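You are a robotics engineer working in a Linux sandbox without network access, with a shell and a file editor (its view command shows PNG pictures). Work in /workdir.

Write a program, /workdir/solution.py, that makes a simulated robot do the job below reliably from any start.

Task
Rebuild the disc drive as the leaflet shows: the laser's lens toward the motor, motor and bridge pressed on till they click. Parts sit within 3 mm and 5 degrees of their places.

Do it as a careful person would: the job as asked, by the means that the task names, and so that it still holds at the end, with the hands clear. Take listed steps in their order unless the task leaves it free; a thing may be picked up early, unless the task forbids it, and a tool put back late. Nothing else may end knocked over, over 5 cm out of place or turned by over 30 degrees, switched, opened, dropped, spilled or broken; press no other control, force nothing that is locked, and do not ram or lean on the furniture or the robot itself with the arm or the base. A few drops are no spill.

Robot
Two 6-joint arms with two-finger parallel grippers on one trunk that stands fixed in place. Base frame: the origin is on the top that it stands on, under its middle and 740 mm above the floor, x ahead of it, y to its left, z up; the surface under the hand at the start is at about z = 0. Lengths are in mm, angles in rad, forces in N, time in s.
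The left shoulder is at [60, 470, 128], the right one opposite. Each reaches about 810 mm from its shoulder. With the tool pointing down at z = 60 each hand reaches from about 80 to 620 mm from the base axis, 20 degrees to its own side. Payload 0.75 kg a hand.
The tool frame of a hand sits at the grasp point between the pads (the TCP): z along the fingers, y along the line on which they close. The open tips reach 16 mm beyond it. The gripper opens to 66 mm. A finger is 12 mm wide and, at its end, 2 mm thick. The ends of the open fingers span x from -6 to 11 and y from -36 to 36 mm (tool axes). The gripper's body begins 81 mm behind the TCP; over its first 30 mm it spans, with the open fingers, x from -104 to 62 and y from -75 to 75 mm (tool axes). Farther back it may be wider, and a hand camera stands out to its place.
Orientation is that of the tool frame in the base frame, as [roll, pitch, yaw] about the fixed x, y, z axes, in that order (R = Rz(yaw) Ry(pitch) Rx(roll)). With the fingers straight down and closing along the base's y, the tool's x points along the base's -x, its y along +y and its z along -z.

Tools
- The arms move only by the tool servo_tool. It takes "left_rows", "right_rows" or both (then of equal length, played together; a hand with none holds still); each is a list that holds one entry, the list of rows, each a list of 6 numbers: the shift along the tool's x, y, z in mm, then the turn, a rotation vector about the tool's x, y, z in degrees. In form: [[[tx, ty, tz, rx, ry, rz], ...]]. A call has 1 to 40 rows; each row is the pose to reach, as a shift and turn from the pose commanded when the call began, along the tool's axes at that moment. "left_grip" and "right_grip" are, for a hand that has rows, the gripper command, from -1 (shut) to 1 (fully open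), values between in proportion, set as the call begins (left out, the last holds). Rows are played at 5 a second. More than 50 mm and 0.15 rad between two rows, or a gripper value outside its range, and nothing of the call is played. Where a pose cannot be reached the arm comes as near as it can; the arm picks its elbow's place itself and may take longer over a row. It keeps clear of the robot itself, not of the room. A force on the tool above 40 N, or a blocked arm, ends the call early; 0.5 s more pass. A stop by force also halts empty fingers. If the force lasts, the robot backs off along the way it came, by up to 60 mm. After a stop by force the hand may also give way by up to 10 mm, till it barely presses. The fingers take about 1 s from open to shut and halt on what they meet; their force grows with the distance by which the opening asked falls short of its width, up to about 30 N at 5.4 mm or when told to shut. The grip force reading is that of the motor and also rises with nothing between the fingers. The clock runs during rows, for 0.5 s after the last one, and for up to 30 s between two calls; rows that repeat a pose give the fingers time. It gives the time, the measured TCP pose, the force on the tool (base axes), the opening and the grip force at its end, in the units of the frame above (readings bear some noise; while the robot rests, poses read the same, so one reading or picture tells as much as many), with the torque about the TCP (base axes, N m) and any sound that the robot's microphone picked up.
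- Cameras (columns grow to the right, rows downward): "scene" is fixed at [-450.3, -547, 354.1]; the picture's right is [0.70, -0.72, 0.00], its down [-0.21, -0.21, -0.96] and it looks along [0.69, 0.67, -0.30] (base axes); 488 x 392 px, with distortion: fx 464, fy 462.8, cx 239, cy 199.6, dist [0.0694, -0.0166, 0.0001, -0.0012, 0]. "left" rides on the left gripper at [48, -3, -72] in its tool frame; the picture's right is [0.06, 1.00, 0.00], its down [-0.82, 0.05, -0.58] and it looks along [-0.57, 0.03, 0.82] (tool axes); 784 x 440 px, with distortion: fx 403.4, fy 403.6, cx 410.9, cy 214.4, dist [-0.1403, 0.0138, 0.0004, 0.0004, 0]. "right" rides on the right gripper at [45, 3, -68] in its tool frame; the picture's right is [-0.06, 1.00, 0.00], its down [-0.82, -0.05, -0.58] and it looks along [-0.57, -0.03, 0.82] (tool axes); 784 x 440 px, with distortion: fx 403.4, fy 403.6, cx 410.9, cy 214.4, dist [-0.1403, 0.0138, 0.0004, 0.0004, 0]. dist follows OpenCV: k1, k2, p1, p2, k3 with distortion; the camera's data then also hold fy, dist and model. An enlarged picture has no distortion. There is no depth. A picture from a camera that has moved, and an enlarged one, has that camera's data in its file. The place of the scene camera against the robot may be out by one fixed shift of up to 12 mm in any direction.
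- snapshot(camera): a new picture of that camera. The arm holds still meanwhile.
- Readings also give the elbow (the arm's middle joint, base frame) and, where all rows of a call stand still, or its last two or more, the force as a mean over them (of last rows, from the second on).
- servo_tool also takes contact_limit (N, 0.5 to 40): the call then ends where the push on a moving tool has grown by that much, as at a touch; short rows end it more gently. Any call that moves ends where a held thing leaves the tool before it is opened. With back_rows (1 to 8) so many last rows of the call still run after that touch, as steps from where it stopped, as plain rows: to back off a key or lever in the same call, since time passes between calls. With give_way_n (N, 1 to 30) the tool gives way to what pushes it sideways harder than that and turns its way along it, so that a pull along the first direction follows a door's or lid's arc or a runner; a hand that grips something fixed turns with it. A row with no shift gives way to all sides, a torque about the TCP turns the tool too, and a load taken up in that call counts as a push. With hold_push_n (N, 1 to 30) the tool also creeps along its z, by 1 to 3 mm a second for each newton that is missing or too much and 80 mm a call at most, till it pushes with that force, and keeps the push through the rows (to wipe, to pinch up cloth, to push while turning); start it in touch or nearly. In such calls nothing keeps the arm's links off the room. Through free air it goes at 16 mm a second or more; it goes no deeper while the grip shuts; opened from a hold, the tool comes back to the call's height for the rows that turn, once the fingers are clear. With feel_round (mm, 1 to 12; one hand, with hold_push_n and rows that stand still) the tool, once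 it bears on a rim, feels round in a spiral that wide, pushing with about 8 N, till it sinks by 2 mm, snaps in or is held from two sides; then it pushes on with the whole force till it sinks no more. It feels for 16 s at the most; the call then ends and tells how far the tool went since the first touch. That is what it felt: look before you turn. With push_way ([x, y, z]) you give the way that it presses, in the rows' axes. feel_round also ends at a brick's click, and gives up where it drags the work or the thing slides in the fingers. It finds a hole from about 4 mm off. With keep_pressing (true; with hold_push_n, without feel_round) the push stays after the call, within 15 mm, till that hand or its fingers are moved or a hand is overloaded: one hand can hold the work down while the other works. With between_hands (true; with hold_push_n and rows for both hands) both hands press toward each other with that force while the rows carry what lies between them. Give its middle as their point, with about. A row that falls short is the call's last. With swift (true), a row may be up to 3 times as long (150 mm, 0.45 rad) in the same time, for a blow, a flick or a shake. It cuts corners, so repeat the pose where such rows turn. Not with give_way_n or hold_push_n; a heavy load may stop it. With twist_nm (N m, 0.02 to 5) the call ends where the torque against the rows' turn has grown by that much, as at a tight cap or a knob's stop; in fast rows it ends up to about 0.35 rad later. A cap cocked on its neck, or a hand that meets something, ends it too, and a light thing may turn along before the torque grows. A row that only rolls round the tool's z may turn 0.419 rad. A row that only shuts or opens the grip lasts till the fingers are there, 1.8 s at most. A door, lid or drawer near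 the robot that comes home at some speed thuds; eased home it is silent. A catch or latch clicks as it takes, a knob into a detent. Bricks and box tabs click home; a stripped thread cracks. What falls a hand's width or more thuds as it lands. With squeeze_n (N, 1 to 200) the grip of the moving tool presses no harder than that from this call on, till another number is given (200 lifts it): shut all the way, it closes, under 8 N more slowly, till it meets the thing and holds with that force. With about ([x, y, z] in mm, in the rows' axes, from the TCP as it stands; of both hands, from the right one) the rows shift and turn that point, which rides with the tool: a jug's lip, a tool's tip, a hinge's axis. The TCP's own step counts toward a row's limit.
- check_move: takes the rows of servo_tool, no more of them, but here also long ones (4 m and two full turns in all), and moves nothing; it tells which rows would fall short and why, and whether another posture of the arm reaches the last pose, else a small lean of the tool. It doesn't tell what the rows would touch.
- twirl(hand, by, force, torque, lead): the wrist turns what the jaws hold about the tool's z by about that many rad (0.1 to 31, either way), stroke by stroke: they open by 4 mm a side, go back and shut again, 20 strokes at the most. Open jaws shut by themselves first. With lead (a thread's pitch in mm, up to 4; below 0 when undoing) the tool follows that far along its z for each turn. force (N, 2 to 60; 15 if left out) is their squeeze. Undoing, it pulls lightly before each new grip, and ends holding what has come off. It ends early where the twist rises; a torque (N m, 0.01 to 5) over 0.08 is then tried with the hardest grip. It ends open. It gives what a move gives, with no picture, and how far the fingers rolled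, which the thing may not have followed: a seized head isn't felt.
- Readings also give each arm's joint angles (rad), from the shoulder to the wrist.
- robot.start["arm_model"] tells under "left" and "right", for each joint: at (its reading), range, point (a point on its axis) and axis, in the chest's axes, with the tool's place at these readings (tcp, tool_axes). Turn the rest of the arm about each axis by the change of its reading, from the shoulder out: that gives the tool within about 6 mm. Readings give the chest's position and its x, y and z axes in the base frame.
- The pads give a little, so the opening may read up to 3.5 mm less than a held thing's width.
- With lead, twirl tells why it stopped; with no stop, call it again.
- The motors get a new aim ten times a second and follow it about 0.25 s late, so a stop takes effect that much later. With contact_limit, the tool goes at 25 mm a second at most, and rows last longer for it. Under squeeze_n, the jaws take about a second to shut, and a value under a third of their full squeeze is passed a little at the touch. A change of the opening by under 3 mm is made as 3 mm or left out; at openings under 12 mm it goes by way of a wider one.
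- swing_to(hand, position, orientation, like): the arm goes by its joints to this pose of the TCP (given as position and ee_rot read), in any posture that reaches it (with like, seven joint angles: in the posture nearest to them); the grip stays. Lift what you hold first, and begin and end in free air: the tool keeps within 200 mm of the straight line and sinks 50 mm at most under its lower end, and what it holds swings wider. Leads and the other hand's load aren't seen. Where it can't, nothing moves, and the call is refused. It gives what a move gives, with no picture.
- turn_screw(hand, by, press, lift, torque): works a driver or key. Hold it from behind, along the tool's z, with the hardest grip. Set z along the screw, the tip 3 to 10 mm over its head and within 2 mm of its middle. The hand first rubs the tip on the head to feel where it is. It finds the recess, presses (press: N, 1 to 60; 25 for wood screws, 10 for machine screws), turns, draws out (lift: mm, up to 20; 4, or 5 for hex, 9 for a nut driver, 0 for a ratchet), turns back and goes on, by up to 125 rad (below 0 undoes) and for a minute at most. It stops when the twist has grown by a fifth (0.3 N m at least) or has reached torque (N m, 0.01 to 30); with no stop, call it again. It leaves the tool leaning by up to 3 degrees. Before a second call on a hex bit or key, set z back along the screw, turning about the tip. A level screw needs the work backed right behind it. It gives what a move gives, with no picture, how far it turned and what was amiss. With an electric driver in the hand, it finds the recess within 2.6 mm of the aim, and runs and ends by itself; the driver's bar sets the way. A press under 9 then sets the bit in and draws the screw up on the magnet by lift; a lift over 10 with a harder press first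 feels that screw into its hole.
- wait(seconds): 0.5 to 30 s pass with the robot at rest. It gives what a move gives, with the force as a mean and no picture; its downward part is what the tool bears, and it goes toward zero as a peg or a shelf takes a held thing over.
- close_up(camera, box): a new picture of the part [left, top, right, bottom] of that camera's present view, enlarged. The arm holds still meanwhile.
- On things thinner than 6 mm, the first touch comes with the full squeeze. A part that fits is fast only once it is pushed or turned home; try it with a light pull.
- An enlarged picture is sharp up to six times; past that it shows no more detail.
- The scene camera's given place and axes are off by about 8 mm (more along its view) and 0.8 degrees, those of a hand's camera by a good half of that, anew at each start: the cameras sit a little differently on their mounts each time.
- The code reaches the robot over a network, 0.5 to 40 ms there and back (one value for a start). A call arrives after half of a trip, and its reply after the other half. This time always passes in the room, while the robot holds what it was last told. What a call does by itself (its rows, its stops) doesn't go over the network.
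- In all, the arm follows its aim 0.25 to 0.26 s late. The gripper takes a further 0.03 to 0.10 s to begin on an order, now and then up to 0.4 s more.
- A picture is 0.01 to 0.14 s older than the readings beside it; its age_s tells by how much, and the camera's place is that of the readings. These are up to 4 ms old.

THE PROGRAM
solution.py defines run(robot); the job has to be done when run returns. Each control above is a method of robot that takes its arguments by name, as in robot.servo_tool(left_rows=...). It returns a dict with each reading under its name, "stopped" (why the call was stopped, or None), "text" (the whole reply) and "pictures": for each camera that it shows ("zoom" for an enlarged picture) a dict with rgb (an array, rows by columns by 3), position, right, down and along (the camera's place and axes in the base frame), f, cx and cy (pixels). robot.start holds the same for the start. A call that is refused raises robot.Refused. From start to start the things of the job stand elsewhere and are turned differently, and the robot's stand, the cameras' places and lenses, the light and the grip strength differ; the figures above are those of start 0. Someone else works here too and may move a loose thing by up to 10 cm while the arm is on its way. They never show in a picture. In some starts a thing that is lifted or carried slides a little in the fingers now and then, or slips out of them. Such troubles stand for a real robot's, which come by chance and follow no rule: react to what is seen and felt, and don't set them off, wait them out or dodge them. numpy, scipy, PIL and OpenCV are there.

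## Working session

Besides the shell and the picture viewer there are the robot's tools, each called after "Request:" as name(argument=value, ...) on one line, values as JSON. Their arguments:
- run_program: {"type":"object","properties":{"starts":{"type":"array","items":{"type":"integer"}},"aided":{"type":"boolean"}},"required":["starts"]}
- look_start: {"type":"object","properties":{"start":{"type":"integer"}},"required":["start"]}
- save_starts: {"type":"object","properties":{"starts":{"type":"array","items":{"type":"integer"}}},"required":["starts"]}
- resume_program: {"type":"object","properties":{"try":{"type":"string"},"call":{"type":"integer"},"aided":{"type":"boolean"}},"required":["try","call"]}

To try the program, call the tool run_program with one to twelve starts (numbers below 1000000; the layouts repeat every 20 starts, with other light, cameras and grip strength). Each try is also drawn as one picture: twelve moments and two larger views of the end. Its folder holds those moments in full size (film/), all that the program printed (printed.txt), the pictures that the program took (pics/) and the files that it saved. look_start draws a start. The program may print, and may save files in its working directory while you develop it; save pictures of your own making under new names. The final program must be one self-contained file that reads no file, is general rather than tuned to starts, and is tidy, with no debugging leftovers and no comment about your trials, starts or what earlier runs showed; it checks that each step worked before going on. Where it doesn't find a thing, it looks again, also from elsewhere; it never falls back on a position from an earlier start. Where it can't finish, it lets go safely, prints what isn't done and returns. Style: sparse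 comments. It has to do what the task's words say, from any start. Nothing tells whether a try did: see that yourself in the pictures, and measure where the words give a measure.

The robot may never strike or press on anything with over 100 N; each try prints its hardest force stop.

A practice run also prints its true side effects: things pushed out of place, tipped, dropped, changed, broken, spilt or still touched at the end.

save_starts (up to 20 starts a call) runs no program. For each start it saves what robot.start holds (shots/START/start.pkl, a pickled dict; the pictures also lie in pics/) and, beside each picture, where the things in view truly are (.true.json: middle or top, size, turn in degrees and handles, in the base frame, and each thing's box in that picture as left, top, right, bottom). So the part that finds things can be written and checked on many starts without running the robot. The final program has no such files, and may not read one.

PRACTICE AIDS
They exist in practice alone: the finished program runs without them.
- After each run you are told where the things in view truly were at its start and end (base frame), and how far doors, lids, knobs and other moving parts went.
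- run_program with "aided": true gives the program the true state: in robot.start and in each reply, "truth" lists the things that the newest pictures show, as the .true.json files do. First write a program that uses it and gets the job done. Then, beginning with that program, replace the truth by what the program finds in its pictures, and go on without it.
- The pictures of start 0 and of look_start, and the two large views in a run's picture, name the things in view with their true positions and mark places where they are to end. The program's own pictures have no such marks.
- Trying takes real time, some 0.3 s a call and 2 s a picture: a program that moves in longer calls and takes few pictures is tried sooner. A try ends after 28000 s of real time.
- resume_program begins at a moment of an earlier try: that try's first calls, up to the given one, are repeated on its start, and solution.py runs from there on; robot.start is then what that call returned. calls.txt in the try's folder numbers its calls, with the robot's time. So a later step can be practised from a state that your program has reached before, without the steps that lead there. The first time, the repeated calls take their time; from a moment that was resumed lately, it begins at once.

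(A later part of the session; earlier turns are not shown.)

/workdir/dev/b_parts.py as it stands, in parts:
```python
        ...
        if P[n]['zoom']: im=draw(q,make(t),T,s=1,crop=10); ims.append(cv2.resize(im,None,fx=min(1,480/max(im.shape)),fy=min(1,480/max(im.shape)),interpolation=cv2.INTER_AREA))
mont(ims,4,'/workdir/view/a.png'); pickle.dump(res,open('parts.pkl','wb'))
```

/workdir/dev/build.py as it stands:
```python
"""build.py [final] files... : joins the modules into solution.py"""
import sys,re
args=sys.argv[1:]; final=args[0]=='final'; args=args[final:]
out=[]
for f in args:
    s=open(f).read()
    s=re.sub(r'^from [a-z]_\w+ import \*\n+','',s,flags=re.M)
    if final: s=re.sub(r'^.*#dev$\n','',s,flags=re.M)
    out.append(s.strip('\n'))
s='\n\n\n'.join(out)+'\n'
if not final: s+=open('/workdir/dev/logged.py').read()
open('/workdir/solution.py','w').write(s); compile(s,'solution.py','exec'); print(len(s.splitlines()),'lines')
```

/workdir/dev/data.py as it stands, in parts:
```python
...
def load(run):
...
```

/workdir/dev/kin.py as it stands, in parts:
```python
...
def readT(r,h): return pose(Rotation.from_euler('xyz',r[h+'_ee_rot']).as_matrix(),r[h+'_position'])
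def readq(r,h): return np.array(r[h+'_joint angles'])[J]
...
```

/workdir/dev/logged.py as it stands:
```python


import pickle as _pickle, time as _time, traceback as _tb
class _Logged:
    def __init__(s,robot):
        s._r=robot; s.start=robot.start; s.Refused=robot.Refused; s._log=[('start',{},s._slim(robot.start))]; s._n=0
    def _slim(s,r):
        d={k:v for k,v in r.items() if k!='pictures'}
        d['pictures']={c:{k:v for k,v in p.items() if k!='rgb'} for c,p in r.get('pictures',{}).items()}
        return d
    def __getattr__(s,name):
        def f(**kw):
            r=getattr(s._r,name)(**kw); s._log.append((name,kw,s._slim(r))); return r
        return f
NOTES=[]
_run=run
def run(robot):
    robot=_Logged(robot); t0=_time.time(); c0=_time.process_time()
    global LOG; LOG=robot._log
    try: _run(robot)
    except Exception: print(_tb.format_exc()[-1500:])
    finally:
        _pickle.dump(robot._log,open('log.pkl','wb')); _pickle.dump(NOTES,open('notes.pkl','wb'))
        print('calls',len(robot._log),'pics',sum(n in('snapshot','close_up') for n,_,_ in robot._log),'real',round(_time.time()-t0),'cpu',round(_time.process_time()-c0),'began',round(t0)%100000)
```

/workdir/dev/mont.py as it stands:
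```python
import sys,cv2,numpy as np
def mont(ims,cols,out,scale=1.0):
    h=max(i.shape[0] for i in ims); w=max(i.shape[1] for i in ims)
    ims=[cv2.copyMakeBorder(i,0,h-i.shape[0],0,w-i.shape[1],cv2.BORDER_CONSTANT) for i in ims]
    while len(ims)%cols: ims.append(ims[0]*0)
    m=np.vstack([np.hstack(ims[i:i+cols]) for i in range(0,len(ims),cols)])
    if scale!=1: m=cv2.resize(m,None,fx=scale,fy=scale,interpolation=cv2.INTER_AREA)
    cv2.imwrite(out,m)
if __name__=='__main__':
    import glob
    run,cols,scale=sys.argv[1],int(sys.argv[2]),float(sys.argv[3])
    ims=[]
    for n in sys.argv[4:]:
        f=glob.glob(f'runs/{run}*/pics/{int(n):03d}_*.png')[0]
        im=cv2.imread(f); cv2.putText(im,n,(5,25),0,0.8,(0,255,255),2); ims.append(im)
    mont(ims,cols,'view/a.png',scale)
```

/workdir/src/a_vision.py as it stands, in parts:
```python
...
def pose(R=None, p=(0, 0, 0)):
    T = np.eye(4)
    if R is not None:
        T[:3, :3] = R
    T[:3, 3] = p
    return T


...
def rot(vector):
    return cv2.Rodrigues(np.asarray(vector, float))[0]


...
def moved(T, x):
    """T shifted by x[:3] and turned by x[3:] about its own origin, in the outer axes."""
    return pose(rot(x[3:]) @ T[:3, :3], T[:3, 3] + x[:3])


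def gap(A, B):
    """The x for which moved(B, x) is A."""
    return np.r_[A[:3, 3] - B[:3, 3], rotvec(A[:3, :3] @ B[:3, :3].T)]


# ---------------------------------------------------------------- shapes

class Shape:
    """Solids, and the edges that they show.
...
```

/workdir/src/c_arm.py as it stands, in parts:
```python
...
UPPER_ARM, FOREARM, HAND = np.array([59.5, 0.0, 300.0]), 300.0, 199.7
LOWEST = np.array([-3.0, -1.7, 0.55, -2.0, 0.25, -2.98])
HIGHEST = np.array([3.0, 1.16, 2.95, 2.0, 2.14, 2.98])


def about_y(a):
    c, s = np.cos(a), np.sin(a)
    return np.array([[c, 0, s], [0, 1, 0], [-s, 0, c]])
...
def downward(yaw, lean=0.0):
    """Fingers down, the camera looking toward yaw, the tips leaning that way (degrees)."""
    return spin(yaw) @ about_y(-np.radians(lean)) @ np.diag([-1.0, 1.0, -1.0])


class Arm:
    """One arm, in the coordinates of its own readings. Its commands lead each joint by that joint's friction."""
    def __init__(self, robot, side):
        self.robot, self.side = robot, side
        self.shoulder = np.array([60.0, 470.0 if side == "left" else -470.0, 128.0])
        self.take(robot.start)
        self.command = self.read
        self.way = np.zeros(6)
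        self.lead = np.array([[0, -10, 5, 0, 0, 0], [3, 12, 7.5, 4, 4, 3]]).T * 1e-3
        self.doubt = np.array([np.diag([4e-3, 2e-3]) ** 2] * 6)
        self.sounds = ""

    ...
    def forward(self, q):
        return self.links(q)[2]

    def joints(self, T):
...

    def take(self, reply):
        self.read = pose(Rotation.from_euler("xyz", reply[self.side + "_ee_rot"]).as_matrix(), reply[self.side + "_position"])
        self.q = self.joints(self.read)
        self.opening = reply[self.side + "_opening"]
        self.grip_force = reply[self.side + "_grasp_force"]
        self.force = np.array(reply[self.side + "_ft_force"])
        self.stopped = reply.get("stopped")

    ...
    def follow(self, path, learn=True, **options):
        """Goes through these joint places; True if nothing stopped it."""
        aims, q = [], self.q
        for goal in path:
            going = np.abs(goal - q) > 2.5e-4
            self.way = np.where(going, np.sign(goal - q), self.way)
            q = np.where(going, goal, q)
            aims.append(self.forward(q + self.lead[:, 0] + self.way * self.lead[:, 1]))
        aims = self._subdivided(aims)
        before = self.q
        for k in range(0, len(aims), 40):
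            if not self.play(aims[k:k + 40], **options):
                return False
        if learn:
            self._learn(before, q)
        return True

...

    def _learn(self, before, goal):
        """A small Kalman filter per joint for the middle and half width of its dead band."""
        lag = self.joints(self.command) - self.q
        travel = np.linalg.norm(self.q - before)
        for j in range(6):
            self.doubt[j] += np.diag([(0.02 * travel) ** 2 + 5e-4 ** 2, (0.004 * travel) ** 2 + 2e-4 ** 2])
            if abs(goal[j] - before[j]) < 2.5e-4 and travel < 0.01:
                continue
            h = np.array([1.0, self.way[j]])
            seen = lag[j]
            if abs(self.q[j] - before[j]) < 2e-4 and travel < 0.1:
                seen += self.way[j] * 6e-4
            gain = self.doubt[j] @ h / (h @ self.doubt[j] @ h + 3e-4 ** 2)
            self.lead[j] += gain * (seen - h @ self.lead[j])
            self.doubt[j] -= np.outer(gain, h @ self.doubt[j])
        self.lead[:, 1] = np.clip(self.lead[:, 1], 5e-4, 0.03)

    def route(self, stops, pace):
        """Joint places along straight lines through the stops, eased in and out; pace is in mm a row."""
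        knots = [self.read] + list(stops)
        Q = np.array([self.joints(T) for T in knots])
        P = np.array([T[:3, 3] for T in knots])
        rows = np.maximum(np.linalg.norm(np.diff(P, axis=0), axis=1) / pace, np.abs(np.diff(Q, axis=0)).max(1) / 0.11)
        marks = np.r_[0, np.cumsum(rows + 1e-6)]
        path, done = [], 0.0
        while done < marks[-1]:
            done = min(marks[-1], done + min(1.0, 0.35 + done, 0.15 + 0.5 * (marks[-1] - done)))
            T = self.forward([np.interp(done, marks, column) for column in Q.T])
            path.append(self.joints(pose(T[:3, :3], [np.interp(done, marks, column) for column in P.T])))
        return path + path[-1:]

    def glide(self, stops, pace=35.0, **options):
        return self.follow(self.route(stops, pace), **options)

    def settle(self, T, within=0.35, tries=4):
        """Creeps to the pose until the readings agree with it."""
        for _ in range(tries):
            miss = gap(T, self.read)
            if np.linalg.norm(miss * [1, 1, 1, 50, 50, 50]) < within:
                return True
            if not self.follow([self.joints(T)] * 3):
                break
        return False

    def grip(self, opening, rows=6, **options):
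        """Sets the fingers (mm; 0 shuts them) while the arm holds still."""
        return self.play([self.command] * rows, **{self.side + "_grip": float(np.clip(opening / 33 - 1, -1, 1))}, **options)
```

```bash
cd /workdir && python3 - <<'E'
s=open('src/c_arm.py').read()
s=s.replace('''        self.command = self.read
        self.way = np.zeros(6)
        self.lead = np.array([[0, -10, 5, 0, 0, 0], [3, 12, 7.5, 4, 4, 3]]).T * 1e-3
        self.doubt = np.array([np.diag([4e-3, 2e-3]) ** 2] * 6)
''','''        self.command = self.forward(self.q - [0, 0.010, 0.004, 0, 0, 0])
        self.way = np.zeros(6)
        self.learnt = np.zeros((6, 2))
        self.doubt = np.array([np.diag([4e-3, h]) ** 2 for h in (7e-4, 2.5e-3, 1.5e-3, 7e-4, 7e-4, 7e-4)])
''')
s=s.replace('''    def take(self, reply):''','''    def lead(self, q):
        """How far the command has to be ahead of each joint: sag, and friction that grows with the load."""
        outer = np.sin(q[1] + q[2])
        inner = (305.8 * np.sin(q[1] + 0.196) + FOREARM * outer) / 500
        middle = np.array([0, -20 * inner, -9 * outer, 0, 0, 0]) * 1e-3 + self.learnt[:, 0]
        half = np.array([2.3, 13.5 * inner, 6.5 * outer, 1.5, 2.2, 1.5]) * 1e-3 + self.learnt[:, 1]
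        return middle + self.way * np.maximum(half, 0)

    def take(self, reply):''')
s=s.replace("aims.append(self.forward(q + self.lead[:, 0] + self.way * self.lead[:, 1]))","aims.append(self.forward(q + self.lead(q)))")
a=s.index('    def _learn'); b=s.index('    def route')
s=s[:a]+'''    def _learn(self, before, goal):
        """A small Kalman filter per joint for the middle and the half width of its dead band."""
        travel = np.linalg.norm(self.q - before)
        miss = goal - self.q
        for j in range(6):
            self.doubt[j] += np.diag([(0.008 * travel) ** 2 + 4e-4 ** 2, (0.001 * travel) ** 2 + 1e-4 ** 2])
            if abs(goal[j] - before[j]) > 2.5e-4:
                h = np.array([1.0, self.way[j]])
                gain = self.doubt[j] @ h / (h @ self.doubt[j] @ h + SCATTER[j] ** 2)
                self.learnt[j] += gain * np.clip(miss[j], -0.015, 0.015)
                self.doubt[j] -= np.outer(gain, h @ self.doubt[j])

'''+s[b:]
a=s.index('    def settle'); b=s.index('    def grip')
s=s[:a]+'''    def nudge(self, T, pace=4.0, **options):
        """A short move. Where it can, the wrist makes up for heavy joints that would have to turn back a little."""
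        J = jacobian(lambda q: gap(self.forward(q), self.read), self.q) / LEEWAY[:, None]
        miss = J @ (self.joints(T) - self.q)
        free = np.ones(6, bool)
        for _ in range(3):
            step = np.zeros(6)
            step[free] = np.linalg.lstsq(J[:, free], miss, rcond=None)[0]
            free &= (step * self.way >= 0) | (np.abs(step) > SLACK)
        rows = 1 + int(np.linalg.norm(T[:3, 3] - self.read[:3, 3]) / pace)
        return self.follow([self.q + step * min(1, k / rows) for k in range(1, rows + 2)], **options)

    def settle(self, T, within=1.0, tries=3):
        """Nudges until the readings are within so many times the leeway of the pose."""
        for _ in range(tries):
            miss = gap(T, self.read) / LEEWAY
            if max(np.hypot(*miss[:2]), np.abs(miss[2:]).max()) < within or not self.nudge(T):
                break

'''+s[b:]
s=s.replace('''2.14, 2.98])
''','''2.14, 2.98])
SCATTER = np.array([1.2, 2.0, 3.0, 2.0, 2.5, 3.0]) * 1e-3
SLACK = np.array([1.5, 4.0, 7.0, 0.0, 0.0, 0.0]) * 1e-3
LEEWAY = np.array([0.45, 0.45, 1.5, 0.02, 0.02, 0.01])
''')
open('src/c_arm.py','w').write(s)
s=open('src/a_vision.py').read()
s=s.replace('''

# ---------------------------------------------------------------- shapes''','''

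def jacobian(f, x, h=1e-4):
    y = f(x)
    return np.array([(f(x + h * e) - y) / h for e in np.eye(len(x))]).T


# ---------------------------------------------------------------- shapes''')
open('src/a_vision.py','w').write(s)
E
cat > dev/t_arm.py <<'E'
def run(robot):
    rng=np.random.default_rng(1)
    L,R=Arm(robot,'left'),Arm(robot,'right')
    L.glide([pose(downward(-20),[320,250,220])])
    for c,yaw,lean in (([200,-250,110],40,0),([300,20,120],60,15),([270,-30,120],60,0)):
        for k in range(2):
            c=c+rng.normal(size=3)*[20,20,0]
            T=pose(downward(yaw,lean),c); R.glide([moved(T,np.r_[0,0,25,0,0,0]),T],pace=35); E=[gap(T,R.read)]
            T=moved(T,np.r_[rng.normal(size=2)*2,0,0,0,0]); R.nudge(T); E.append(gap(T,R.read))
            R.settle(T,1,1); E.append(gap(T,R.read))
            for i in range(4):
                T=moved(T,np.r_[0,0,-4,0,0,0]); R.nudge(T); E.append(gap(T,R.read))
            print('|'.join(''.join('%5.1f'%x for x in e[:3]) for e in E), np.round(np.degrees(np.abs(E).max(0)[3:]),1))
    print(np.round(R.learnt.T*1000,1).tolist())
E
python3 dev/build.py src/a_vision.py src/c_arm.py dev/t_arm.py
```

```text
522 lines
```

Request:
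run_program(starts=[21])

```text
start 21: the program ran to its end; ended at 51 s after 42 calls; force stops 0; side effects: none; picture: runs/007_start21/film.png
truly, at the start (base frame, mm): rubber damper middle [367.0, -207.0, 14.0], turned 81.0 degrees; rubber damper middle [112.0, -148.0, 14.0], turned -77.0 degrees; rubber damper middle [135.0, -212.0, 14.0], turned 90.0 degrees; rubber damper middle [65.0, -306.0, 6.0], turned -69.0 degrees; laser deck middle [175.0, 258.0, 22.0], turned -90.0 degrees; laser block middle [196.0, -259.0, 16.0], turned -40.0 degrees; large gear middle [272.0, -102.0, 17.0], turned -109.0 degrees; small gear middle [334.0, -279.0, 17.0], turned 86.0 degrees; disc clamp middle [217.0, -164.0, 19.0], turned 69.0 degrees; spindle motor middle [320.0, -225.0, 18.0], turned -60.0 degrees; clamp bridge middle [310.0, 248.0, 22.0], turned -90.0 degrees; drive leaflet middle [492.0, 28.0, 133.0], turned -90.0 degrees; drive chassis middle [225.0, 28.0, 34.0], turned -90.0 degrees; drive board middle [225.0, 28.0, 8.0], turned -90.0 degrees; yellow cloth middle [299.0, -464.0, 26.0], its own corners [[300.0, -482.0, 1.0], [291.0, -358.0, 1.0], [277.0, -543.0, 15.0], [320.0, -577.0, 1.0]], 20% lying open
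truly, at the end (base frame, mm): rubber damper middle [367.0, -207.0, 14.0], turned 81.0 degrees; rubber damper middle [112.0, -148.0, 14.0], turned -77.0 degrees; rubber damper middle [135.0, -212.0, 14.0], turned 90.0 degrees; rubber damper middle [65.0, -306.0, 6.0], turned -69.0 degrees; laser deck middle [175.0, 258.0, 22.0], turned -90.0 degrees; laser block middle [222.0, -206.0, 16.0], turned -42.0 degrees; large gear middle [272.0, -102.0, 17.0], turned -109.0 degrees; small gear middle [334.0, -279.0, 17.0], turned 86.0 degrees; disc clamp middle [217.0, -164.0, 19.0], turned 69.0 degrees; spindle motor middle [320.0, -225.0, 18.0], turned -60.0 degrees; clamp bridge middle [310.0, 248.0, 22.0], turned -90.0 degrees; drive chassis middle [225.0, 28.0, 34.0], turned -90.0 degrees; drive board middle [225.0, 28.0, 8.0], turned -90.0 degrees; drive leaflet middle [492.0, 28.0, 133.0], turned -90.0 degrees; yellow cloth middle [299.0, -464.0, 26.0], its own corners [[300.0, -482.0, 1.0], [291.0, -358.0, 1.0], [277.0, -543.0, 15.0], [320.0, -577.0, 1.0]], 20% lying open
 -1.1 -1.2 -2.7|  0.6  0.1  0.6|  0.5  0.3  0.8|  0.3  0.0 -0.2| -0.1 -0.5 -0.4| -0.5 -0.3  1.3| -0.2 -1.5 -0.2 [0.3 0.4 0.2]
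 -0.5  0.3  0.2|  0.3  0.5  0.7|  0.5  0.5  0.9| -0.0 -0.3 -0.4|  0.3 -0.1  0.1|  0.9  0.6  0.2|  0.4  0.3 -0.1 [0.1 0.1 0.3]
 -2.1  0.5  2.5|  0.5 -1.0 -0.2|  0.5 -0.9 -0.3|  1.9 -0.0  0.3|  2.0  0.4  0.8|  0.5  0.3  0.3|  0.4 -0.0  0.3 [0.5 0.3 0.3]
  0.1  0.4  0.2|  2.6 -0.2  2.1|  0.4  0.5 -1.0| -0.5  0.0  1.2| -1.0 -0.1  0.4| -0.2  0.1 -0.3|  0.7 -0.1  0.2 [0.6 0.2 0.2]
 -1.2 -1.4 -1.2| -0.1 -0.0 -0.9| -0.1 -0.0 -0.9| -0.5  0.5 -0.3|  0.1  0.9  1.9| -0.1  0.7 -1.4| -0.3  0.1 -1.3 [0.4 0.2 0.2]
  2.3  0.2  0.5| -0.7  0.3  0.8| -0.7  0.2  1.0|  0.1  0.7  1.6|  0.2  0.6 -0.3| -0.1  0.7 -0.3|  0.6 -0.2 -0.1 [0.4 0.1 0.2]
[[0.5, -0.3, 7.6, 1.5, -2.9, -0.1], [0.2, 1.1, -0.7, -0.5, -0.8, 0.9]]
calls 43 pics 0 real 100 cpu 0 began 41465
```

```bash
cd /workdir/dev && python3 - <<'E'
from kin import *
from c_arm import *
log,P=load('007')
class R: start=log[0][2]
h='right'; a=Arm(R,h); C=a.command; rows=[]
for name,kw,r in log[1:]:
    if 'right_rows' in kw:
        d=np.array(kw['right_rows'][0][-1]); C=C@pose(rot(np.radians(d[3:])),d[:3])
        rows.append((a.joints(C),a.joints(readT(r,h)),readq(r,h),len(kw['right_rows'][0])))
qc,q,qr,n=[np.array(x) for x in zip(*rows)]
for i in range(1,len(q)):
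    print('%2d'%n[i],' | '.join('%6.1f %6.1f %5.1f %4.1f'%((qc[i,j]-qc[i-1,j])*1e3,(q[i,j]-q[i-1,j])*1e3,(qc[i,j]-q[i,j])*1e3,(qr[i,j]-q[i,j])*1e3) for j in (0,3,5,4)))
E
```

```text
 3   10.1    9.2   1.8 -0.3 |    6.4    7.5   1.4  1.3 |   10.6    8.1  -3.5 -1.2 |   -1.3   -4.8  -0.1  0.1
 2    0.4   -0.7   2.9  0.3 |   -3.8    0.0  -2.4 -0.7 |   -3.6   -3.7  -3.4 -2.5 |   -3.9   -0.7  -3.3  0.8
 2    0.6    0.9   2.7 -0.5 |   -1.7   -1.4  -2.7  0.6 |    3.5   -0.6   0.7 -1.9 |   -9.5  -14.8   2.0  1.5
 3    0.2   -0.8   3.7  0.2 |   -0.8    0.7  -4.2 -0.1 |    1.1   -1.1   2.9 -0.8 |  -13.4  -11.9   0.4  0.4
 3    0.5    2.8   1.3 -1.6 |   -0.8   -6.9   1.8  0.8 |    1.2    7.9  -3.8 -1.7 |  -14.3  -13.3  -0.5  2.7
 2    0.9    3.1  -0.8  0.3 |    1.4   -0.0   3.3  0.8 |   -1.8    3.2  -8.7 -1.8 |  -14.7   -9.0  -6.2  1.8
 6  -65.7  -67.7   1.1  0.0 |    2.9    6.0   0.1 -0.3 |  -63.3  -76.4   4.3 -0.5 |   57.3   53.7  -2.6  0.0
 2    4.3    1.4   4.0  0.6 |   -3.7   -0.8  -2.7  0.6 |    4.7    3.7   5.3 -0.2 |   -3.8   -4.7  -1.6  0.8
 2    0.6    0.6   4.0  0.0 |   -0.5   -0.0  -3.2  0.6 |    1.3    0.6   6.0 -0.8 |   -3.0   -0.7  -3.9  0.5
 2    0.2    0.2   4.1 -0.2 |   -0.4    0.0  -3.6  0.6 |    1.0    0.1   6.9  1.0 |   -8.4   -9.9  -2.4 -0.6
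 3    0.1    0.5   3.7 -0.6 |   -0.3    0.0  -4.0  0.6 |    0.9    0.5   7.3  0.6 |  -14.7  -16.5  -0.6 -1.1
 2    0.1    0.3   3.4 -1.0 |   -0.5    0.0  -4.5  0.6 |    0.9    0.3   7.9  0.3 |  -14.4  -15.2   0.2  0.1
 2    0.3   -0.9   4.7 -0.1 |   -0.9    0.0  -5.4  0.6 |    1.2   -0.9  10.0  1.2 |  -14.4  -13.7  -0.5 -0.2
15  164.9  163.0   6.5 -1.1 |  -23.2  -28.2  -0.3  0.8 | -177.5 -170.9   3.3 -1.0 |   90.0   98.2  -8.8 -0.5
 2    2.5    3.7   5.4 -0.8 |    6.8    5.0   1.5  0.8 |   -7.3   -3.2  -0.8 -1.8 |   -9.8  -11.6  -7.0  0.1
 2    0.5    2.4   3.5 -0.2 |   -7.3   -7.5   1.7  1.3 |    7.3    5.2   1.3 -1.0 |    5.3   -0.7  -1.1  0.8
 3   -4.1   -0.5  -0.2  0.3 |    6.4    6.1   1.9 -0.8 |   -6.8   -0.5  -4.9 -0.5 |  -20.8  -18.3  -3.6  2.1
 3   -2.7    0.5  -3.4 -0.2 |   -2.1   -2.1   1.9  1.3 |   -1.1    1.6  -7.7 -2.1 |   -7.3   -5.7  -5.2  1.8
 2   -1.8   -2.6  -2.6 -0.7 |    1.9    0.4   3.5  0.9 |   -1.1   -2.4  -6.4 -1.7 |  -10.0  -11.7  -3.6 -0.6
 2   -0.4    0.1  -3.1 -0.7 |    0.3   -0.1   3.9  1.1 |   -0.2    0.4  -7.0 -2.1 |  -11.1  -10.7  -3.9  0.2
 6  -20.7  -21.2  -2.6 -0.6 |    4.7    6.3   2.2 -0.2 |  -17.4  -23.4  -1.0  0.3 |   66.4   65.4  -3.0  0.7
 2    9.5    6.7   0.2 -0.3 |    1.3   -0.7   4.3  0.5 |    1.9    2.0  -1.1 -1.7 |    6.2    8.3  -5.1 -0.6
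 2   -8.3   -5.5  -2.7  0.2 |    0.6    4.1   0.7 -0.6 |   -6.3   -6.8  -0.6  0.1 |   -9.5   -8.9  -5.6  1.3
 3   -0.4   -1.6  -1.5 -0.2 |   -0.2    1.7  -1.1 -0.3 |    5.4    0.9   3.8  0.2 |  -12.1  -16.3  -1.5  2.6
 2    6.0    0.7   3.8 -0.9 |   -3.1   -4.4   0.2  1.1 |    2.2    2.5   3.5 -0.3 |  -11.1    0.4 -12.9  0.2
 2    0.8    1.2   3.4 -0.2 |   -0.1   -0.4   0.5  1.5 |    0.5    1.5   2.5  0.2 |   -5.5  -11.2  -7.2  0.4
 3    0.2    1.7   1.8  0.1 |   -0.0   -0.4   0.9  1.9 |    0.5    2.0   0.9 -1.9 |  -18.0  -10.3 -14.9  0.8
 7    7.3    4.0   5.0  1.1 |   20.6   22.2  -0.8 -1.3 |    2.0    1.9   1.0  1.2 |  258.0  250.9  -7.8  0.9
 3  -12.5   -6.4  -1.1 -1.5 |   -3.9   -3.7  -1.0  2.4 |  -14.8  -12.8  -1.0 -3.0 |   -9.1   -1.9 -15.1  2.7
 3   -0.0   -0.9  -0.2 -0.6 |    1.9   -0.7   1.6  1.1 |    6.5    4.2   1.4 -0.2 |  -16.0  -28.7  -2.4  2.5
 3   -0.9    0.4  -1.5 -1.0 |    2.7    0.9   3.4  0.2 |   -6.8   -1.8  -3.6 -0.4 |   -8.0   -3.9  -6.5 -0.7
 2    0.4   -0.1  -1.1 -0.9 |   -0.2   -0.3   3.5  0.5 |    0.3    2.0  -5.3 -0.4 |  -11.4   -4.3 -13.6  1.6
 3   -0.1    0.2  -1.3 -1.1 |    0.6   -0.0   4.2  0.5 |   -0.0    0.2  -5.5 -0.6 |  -12.9  -10.6 -15.9  0.2
 6   85.1   83.4   0.4 -0.5 |   -1.3    1.1   1.8 -0.6 |   84.6   79.2  -0.0  0.2 |   15.1   -4.0   3.2  2.2
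 2   -8.6   -6.7  -1.5  1.2 |   -2.4    0.3  -0.9 -0.9 |   -6.3   -3.7  -2.6 -1.0 |    8.8   14.8  -2.8  1.4
 2    5.8    0.1   4.2  1.1 |   -0.4    0.0  -1.2 -0.9 |    5.5    0.1   2.8 -1.1 |   -3.6   -0.4  -5.9  1.8
 2    0.8    2.2   2.8 -0.1 |   -0.3   -2.5   1.0 -0.4 |    0.4    3.8  -0.6 -1.9 |  -11.8  -17.5  -0.2  1.3
 2    0.2   -0.5   3.5  0.4 |    2.1    1.9   1.1 -0.3 |   -5.1   -6.0   0.3 -0.9 |  -10.6   -9.3  -1.4  0.6
 3   -0.5    0.9   2.1 -0.5 |   -1.8   -3.7   3.0  1.4 |    5.0    1.7   3.7 -2.7 |  -11.1   -5.4  -7.2 -1.0
 3    0.9    1.5   1.5  0.0 |    1.2    1.5   2.7 -0.1 |    1.4    1.2   3.8 -0.9 |  -12.3  -17.1  -2.4  2.0
```

```bash
cd /workdir && python3 - <<'E'
import sys; sys.path[:0]=['dev']
from bundle import *
ims=[]
for s in range(20):
    im=cv2.imread(f'shots/{s}/pics/000_right.png'); cv2.putText(im,str(s),(5,45),0,1.6,(0,255,255),3); ims.append(im)
mont(ims,4,'view/a.png',0.45)
E
```

```text
(no output)
```

View /workdir/view/a.png

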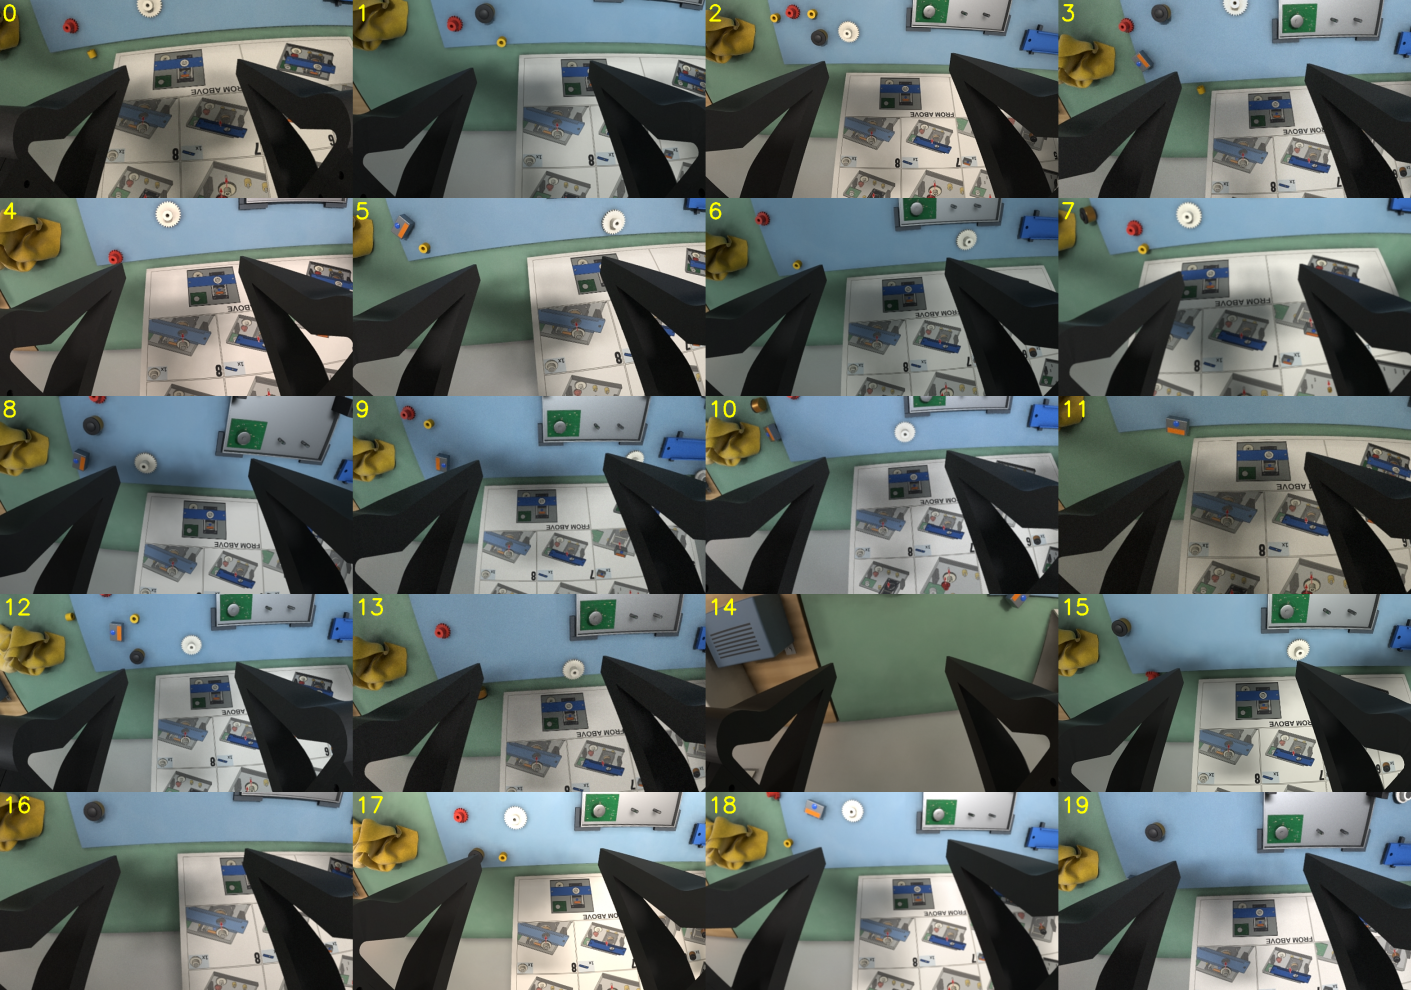

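```bash
cd /workdir && python3 - <<'E'
import sys; sys.path[:0]=['dev']
from bundle import *
import json
def feat(im):
    l=np.log(im.astype(np.float32)+6); return np.stack([l[...,0]-l[...,1],l[...,2]-l[...,1],l.max(-1)],-1)
B=[];T=[]; parts={}
for s in range(20):
  for h in('right','left'):
    im=cv2.GaussianBlur(cv2.imread(f'shots/{s}/pics/000_{h}.png')[:,:,::-1].copy(),(0,0),1); F=feat(im); top=F[:130].reshape(-1,3)
    b=top[(top[:,0]<-.1)&(top[:,1]>.05)&(top[:,1]<.35)&(top[:,2]>4.4)]; t=top[(top[:,0]<-.08)&(top[:,0]>-.5)&(top[:,1]<-.05)&(top[:,2]>4.2)]
    if len(b)<3000: continue
    mb=np.median(b,0); B.append(mb)
    if len(t)>3000: T.append(np.median(t,0)-mb)
    for th in json.load(open(f'shots/{s}/pics/000_{h}.true.json'))['things']:
        if 'box' in th and th['name'] not in('drive board','drive leaflet'):
            l,t_,r,b_=th['box']; 
            if b_>140: continue
            px=F[max(t_-12,0):b_+12,max(l-12,0):r+12].reshape(-1,3)-mb
            px=px[(np.linalg.norm(px*[1,1,.25],axis=1)>.12)&(np.linalg.norm((px-[.03,-.3,-.35])*[1,1,.2],axis=1)>.1)]
            parts.setdefault(th['name'],[]).append(px[np.random.permutation(len(px))[:800]])
B=np.array(B);T=np.array(T); print('board',B.mean(0),B.std(0),B.min(0),B.max(0)); print('table-board',T.mean(0),T.std(0))
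for n,p in parts.items():
    p=np.vstack(p).astype(np.float32)
    if len(p)<50: continue
    _,lab,c=cv2.kmeans(p*np.float32([1,1,.4]),6,None,(3,30,.01),3,cv2.KMEANS_PP_CENTERS); lab=lab.ravel()
    print(n); 
    for k in np.argsort(-np.bincount(lab)): print('    %.2f'%(lab==k).mean(),p[lab==k].mean(0),p[lab==k].std(0))
E
```

```text
board [-0.21  0.13  5.18] [0.04 0.03 0.12] [-0.29  0.06  4.96] [-0.12  0.17  5.45]
table-board [-0.01 -0.28 -0.48] [0.01 0.01 0.11]
rubber damper
    0.22 [ 0.2  -0.21 -0.29] [0.1  0.09 0.15]
    0.21 [ 0.02 -0.16 -0.67] [0.05 0.12 0.21]
    0.19 [ 0.2  -0.17 -1.71] [0.06 0.05 0.27]
    0.18 [ 0.4  -1.23 -0.07] [0.03 0.13 0.3 ]
    0.11 [ 0.3  -0.69 -0.39] [0.13 0.15 0.35]
    0.09 [ 0.45 -1.6  -0.39] [0.05 0.21 0.31]
large gear
    0.43 [ 0.23 -0.2   0.23] [0.02 0.03 0.09]
    0.22 [ 0.17 -0.13  0.07] [0.03 0.03 0.09]
    0.16 [ 0.22 -0.2  -0.23] [0.02 0.05 0.15]
    0.08 [ 0.09 -0.07 -0.49] [0.08 0.1  0.15]
    0.06 [ 0.16 -0.16 -1.94] [0.04 0.04 0.29]
    0.05 [ 0.13 -0.14 -1.12] [0.07 0.07 0.19]
small gear
    0.29 [ 1.22 -0.25 -0.09] [0.07 0.03 0.14]
    0.18 [ 1.36 -0.25 -0.48] [0.13 0.07 0.18]
    0.17 [ 0.14 -0.04 -0.41] [0.08 0.08 0.15]
    0.15 [ 1.03 -0.16 -0.44] [0.09 0.05 0.25]
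    0.11 [ 0.39 -0.06 -0.56] [0.08 0.13 0.23]
    0.10 [ 0.71 -0.09 -0.49] [0.09 0.07 0.28]
clamp bridge
    0.36 [-0.35  0.41 -0.13] [0.04 0.02 0.15]
    0.31 [-0.24  0.37 -0.05] [0.04 0.03 0.1 ]
    0.14 [ 0.05 -0.03 -0.64] [0.09 0.09 0.21]
    0.08 [ 0.02  0.01 -1.36] [0.08 0.09 0.29]
    0.06 [-0.1   0.19 -0.33] [0.05 0.06 0.16]
    0.05 [-0.21  0.31 -0.84] [0.08 0.07 0.22]
drive chassis
    0.54 [ 0.2  -0.13 -0.06] [0.02 0.02 0.16]
    0.25 [ 0.12 -0.07 -0.64] [0.06 0.05 0.15]
    0.09 [-0.69 -0.6  -0.61] [0.1  0.03 0.17]
    0.05 [ 0.13 -0.12 -1.46] [0.09 0.09 0.34]
    0.04 [-0.33 -0.47 -0.58] [0.12 0.07 0.2 ]
    0.02 [-0.31  0.39 -0.23] [0.1  0.06 0.3 ]
laser deck
    0.29 [ 0.21 -0.18 -0.26] [0.02 0.01 0.18]
    0.18 [ 0.12 -0.07 -0.71] [0.09 0.08 0.15]
    0.17 [-0.27  0.38 -0.13] [0.07 0.06 0.14]
    0.15 [ 0.16 -0.13 -1.37] [0.08 0.07 0.16]
    0.11 [-0.02 -0.29 -0.92] [0.03 0.02 0.13]
    0.10 [ 0.19 -0.17 -1.87] [0.04 0.04 0.18]
spindle motor
    0.47 [ 0.2  -0.12 -1.19] [0.03 0.03 0.16]
    0.20 [ 0.04 -0.04 -0.67] [0.05 0.05 0.17]
    0.11 [ 0.15 -0.23 -0.9 ] [0.08 0.07 0.15]
    0.09 [ 0.28 -0.44 -0.94] [0.05 0.07 0.16]
    0.08 [ 0.36 -0.7  -0.94] [0.06 0.09 0.19]
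    0.05 [ 0.5  -0.89 -0.48] [0.08 0.1  0.27]
yellow cloth
    0.37 [ 0.41 -1.18 -0.3 ] [0.01 0.07 0.14]
    0.20 [ 0.39 -0.97 -0.48] [0.03 0.07 0.24]
    0.14 [ 0.05 -0.36 -1.11] [0.06 0.08 0.28]
    0.12 [ 0.44 -1.23 -0.95] [0.03 0.11 0.28]
    0.11 [ 0.33 -0.7  -0.69] [0.06 0.09 0.24]
    0.06 [ 0.51 -1.56 -1.14] [0.04 0.12 0.22]
laser block
    0.34 [ 0.21 -0.16 -0.34] [0.06 0.07 0.2 ]
    0.29 [ 0.2  -0.16 -1.58] [0.05 0.04 0.18]
    0.20 [ 0.03 -0.03 -0.68] [0.06 0.08 0.23]
    0.08 [ 0.62 -1.13 -0.06] [0.18 0.14 0.29]
    0.06 [ 0.59 -0.59 -0.19] [0.2  0.18 0.27]
    0.03 [-0.14  0.39 -0.03] [0.13 0.13 0.18]
disc clamp
    0.29 [ 0.22 -0.16  0.02] [0.03 0.02 0.13]
    0.24 [ 0.15 -0.13 -1.58] [0.07 0.05 0.15]
    0.21 [ 0.2  -0.16 -0.49] [0.04 0.03 0.19]
    0.14 [ 0.   -0.06 -0.71] [0.05 0.1  0.23]
    0.09 [ 0.17 -0.16 -2.19] [0.04 0.04 0.09]
    0.03 [-0.33  0.4  -0.28] [0.06 0.05 0.23]
```

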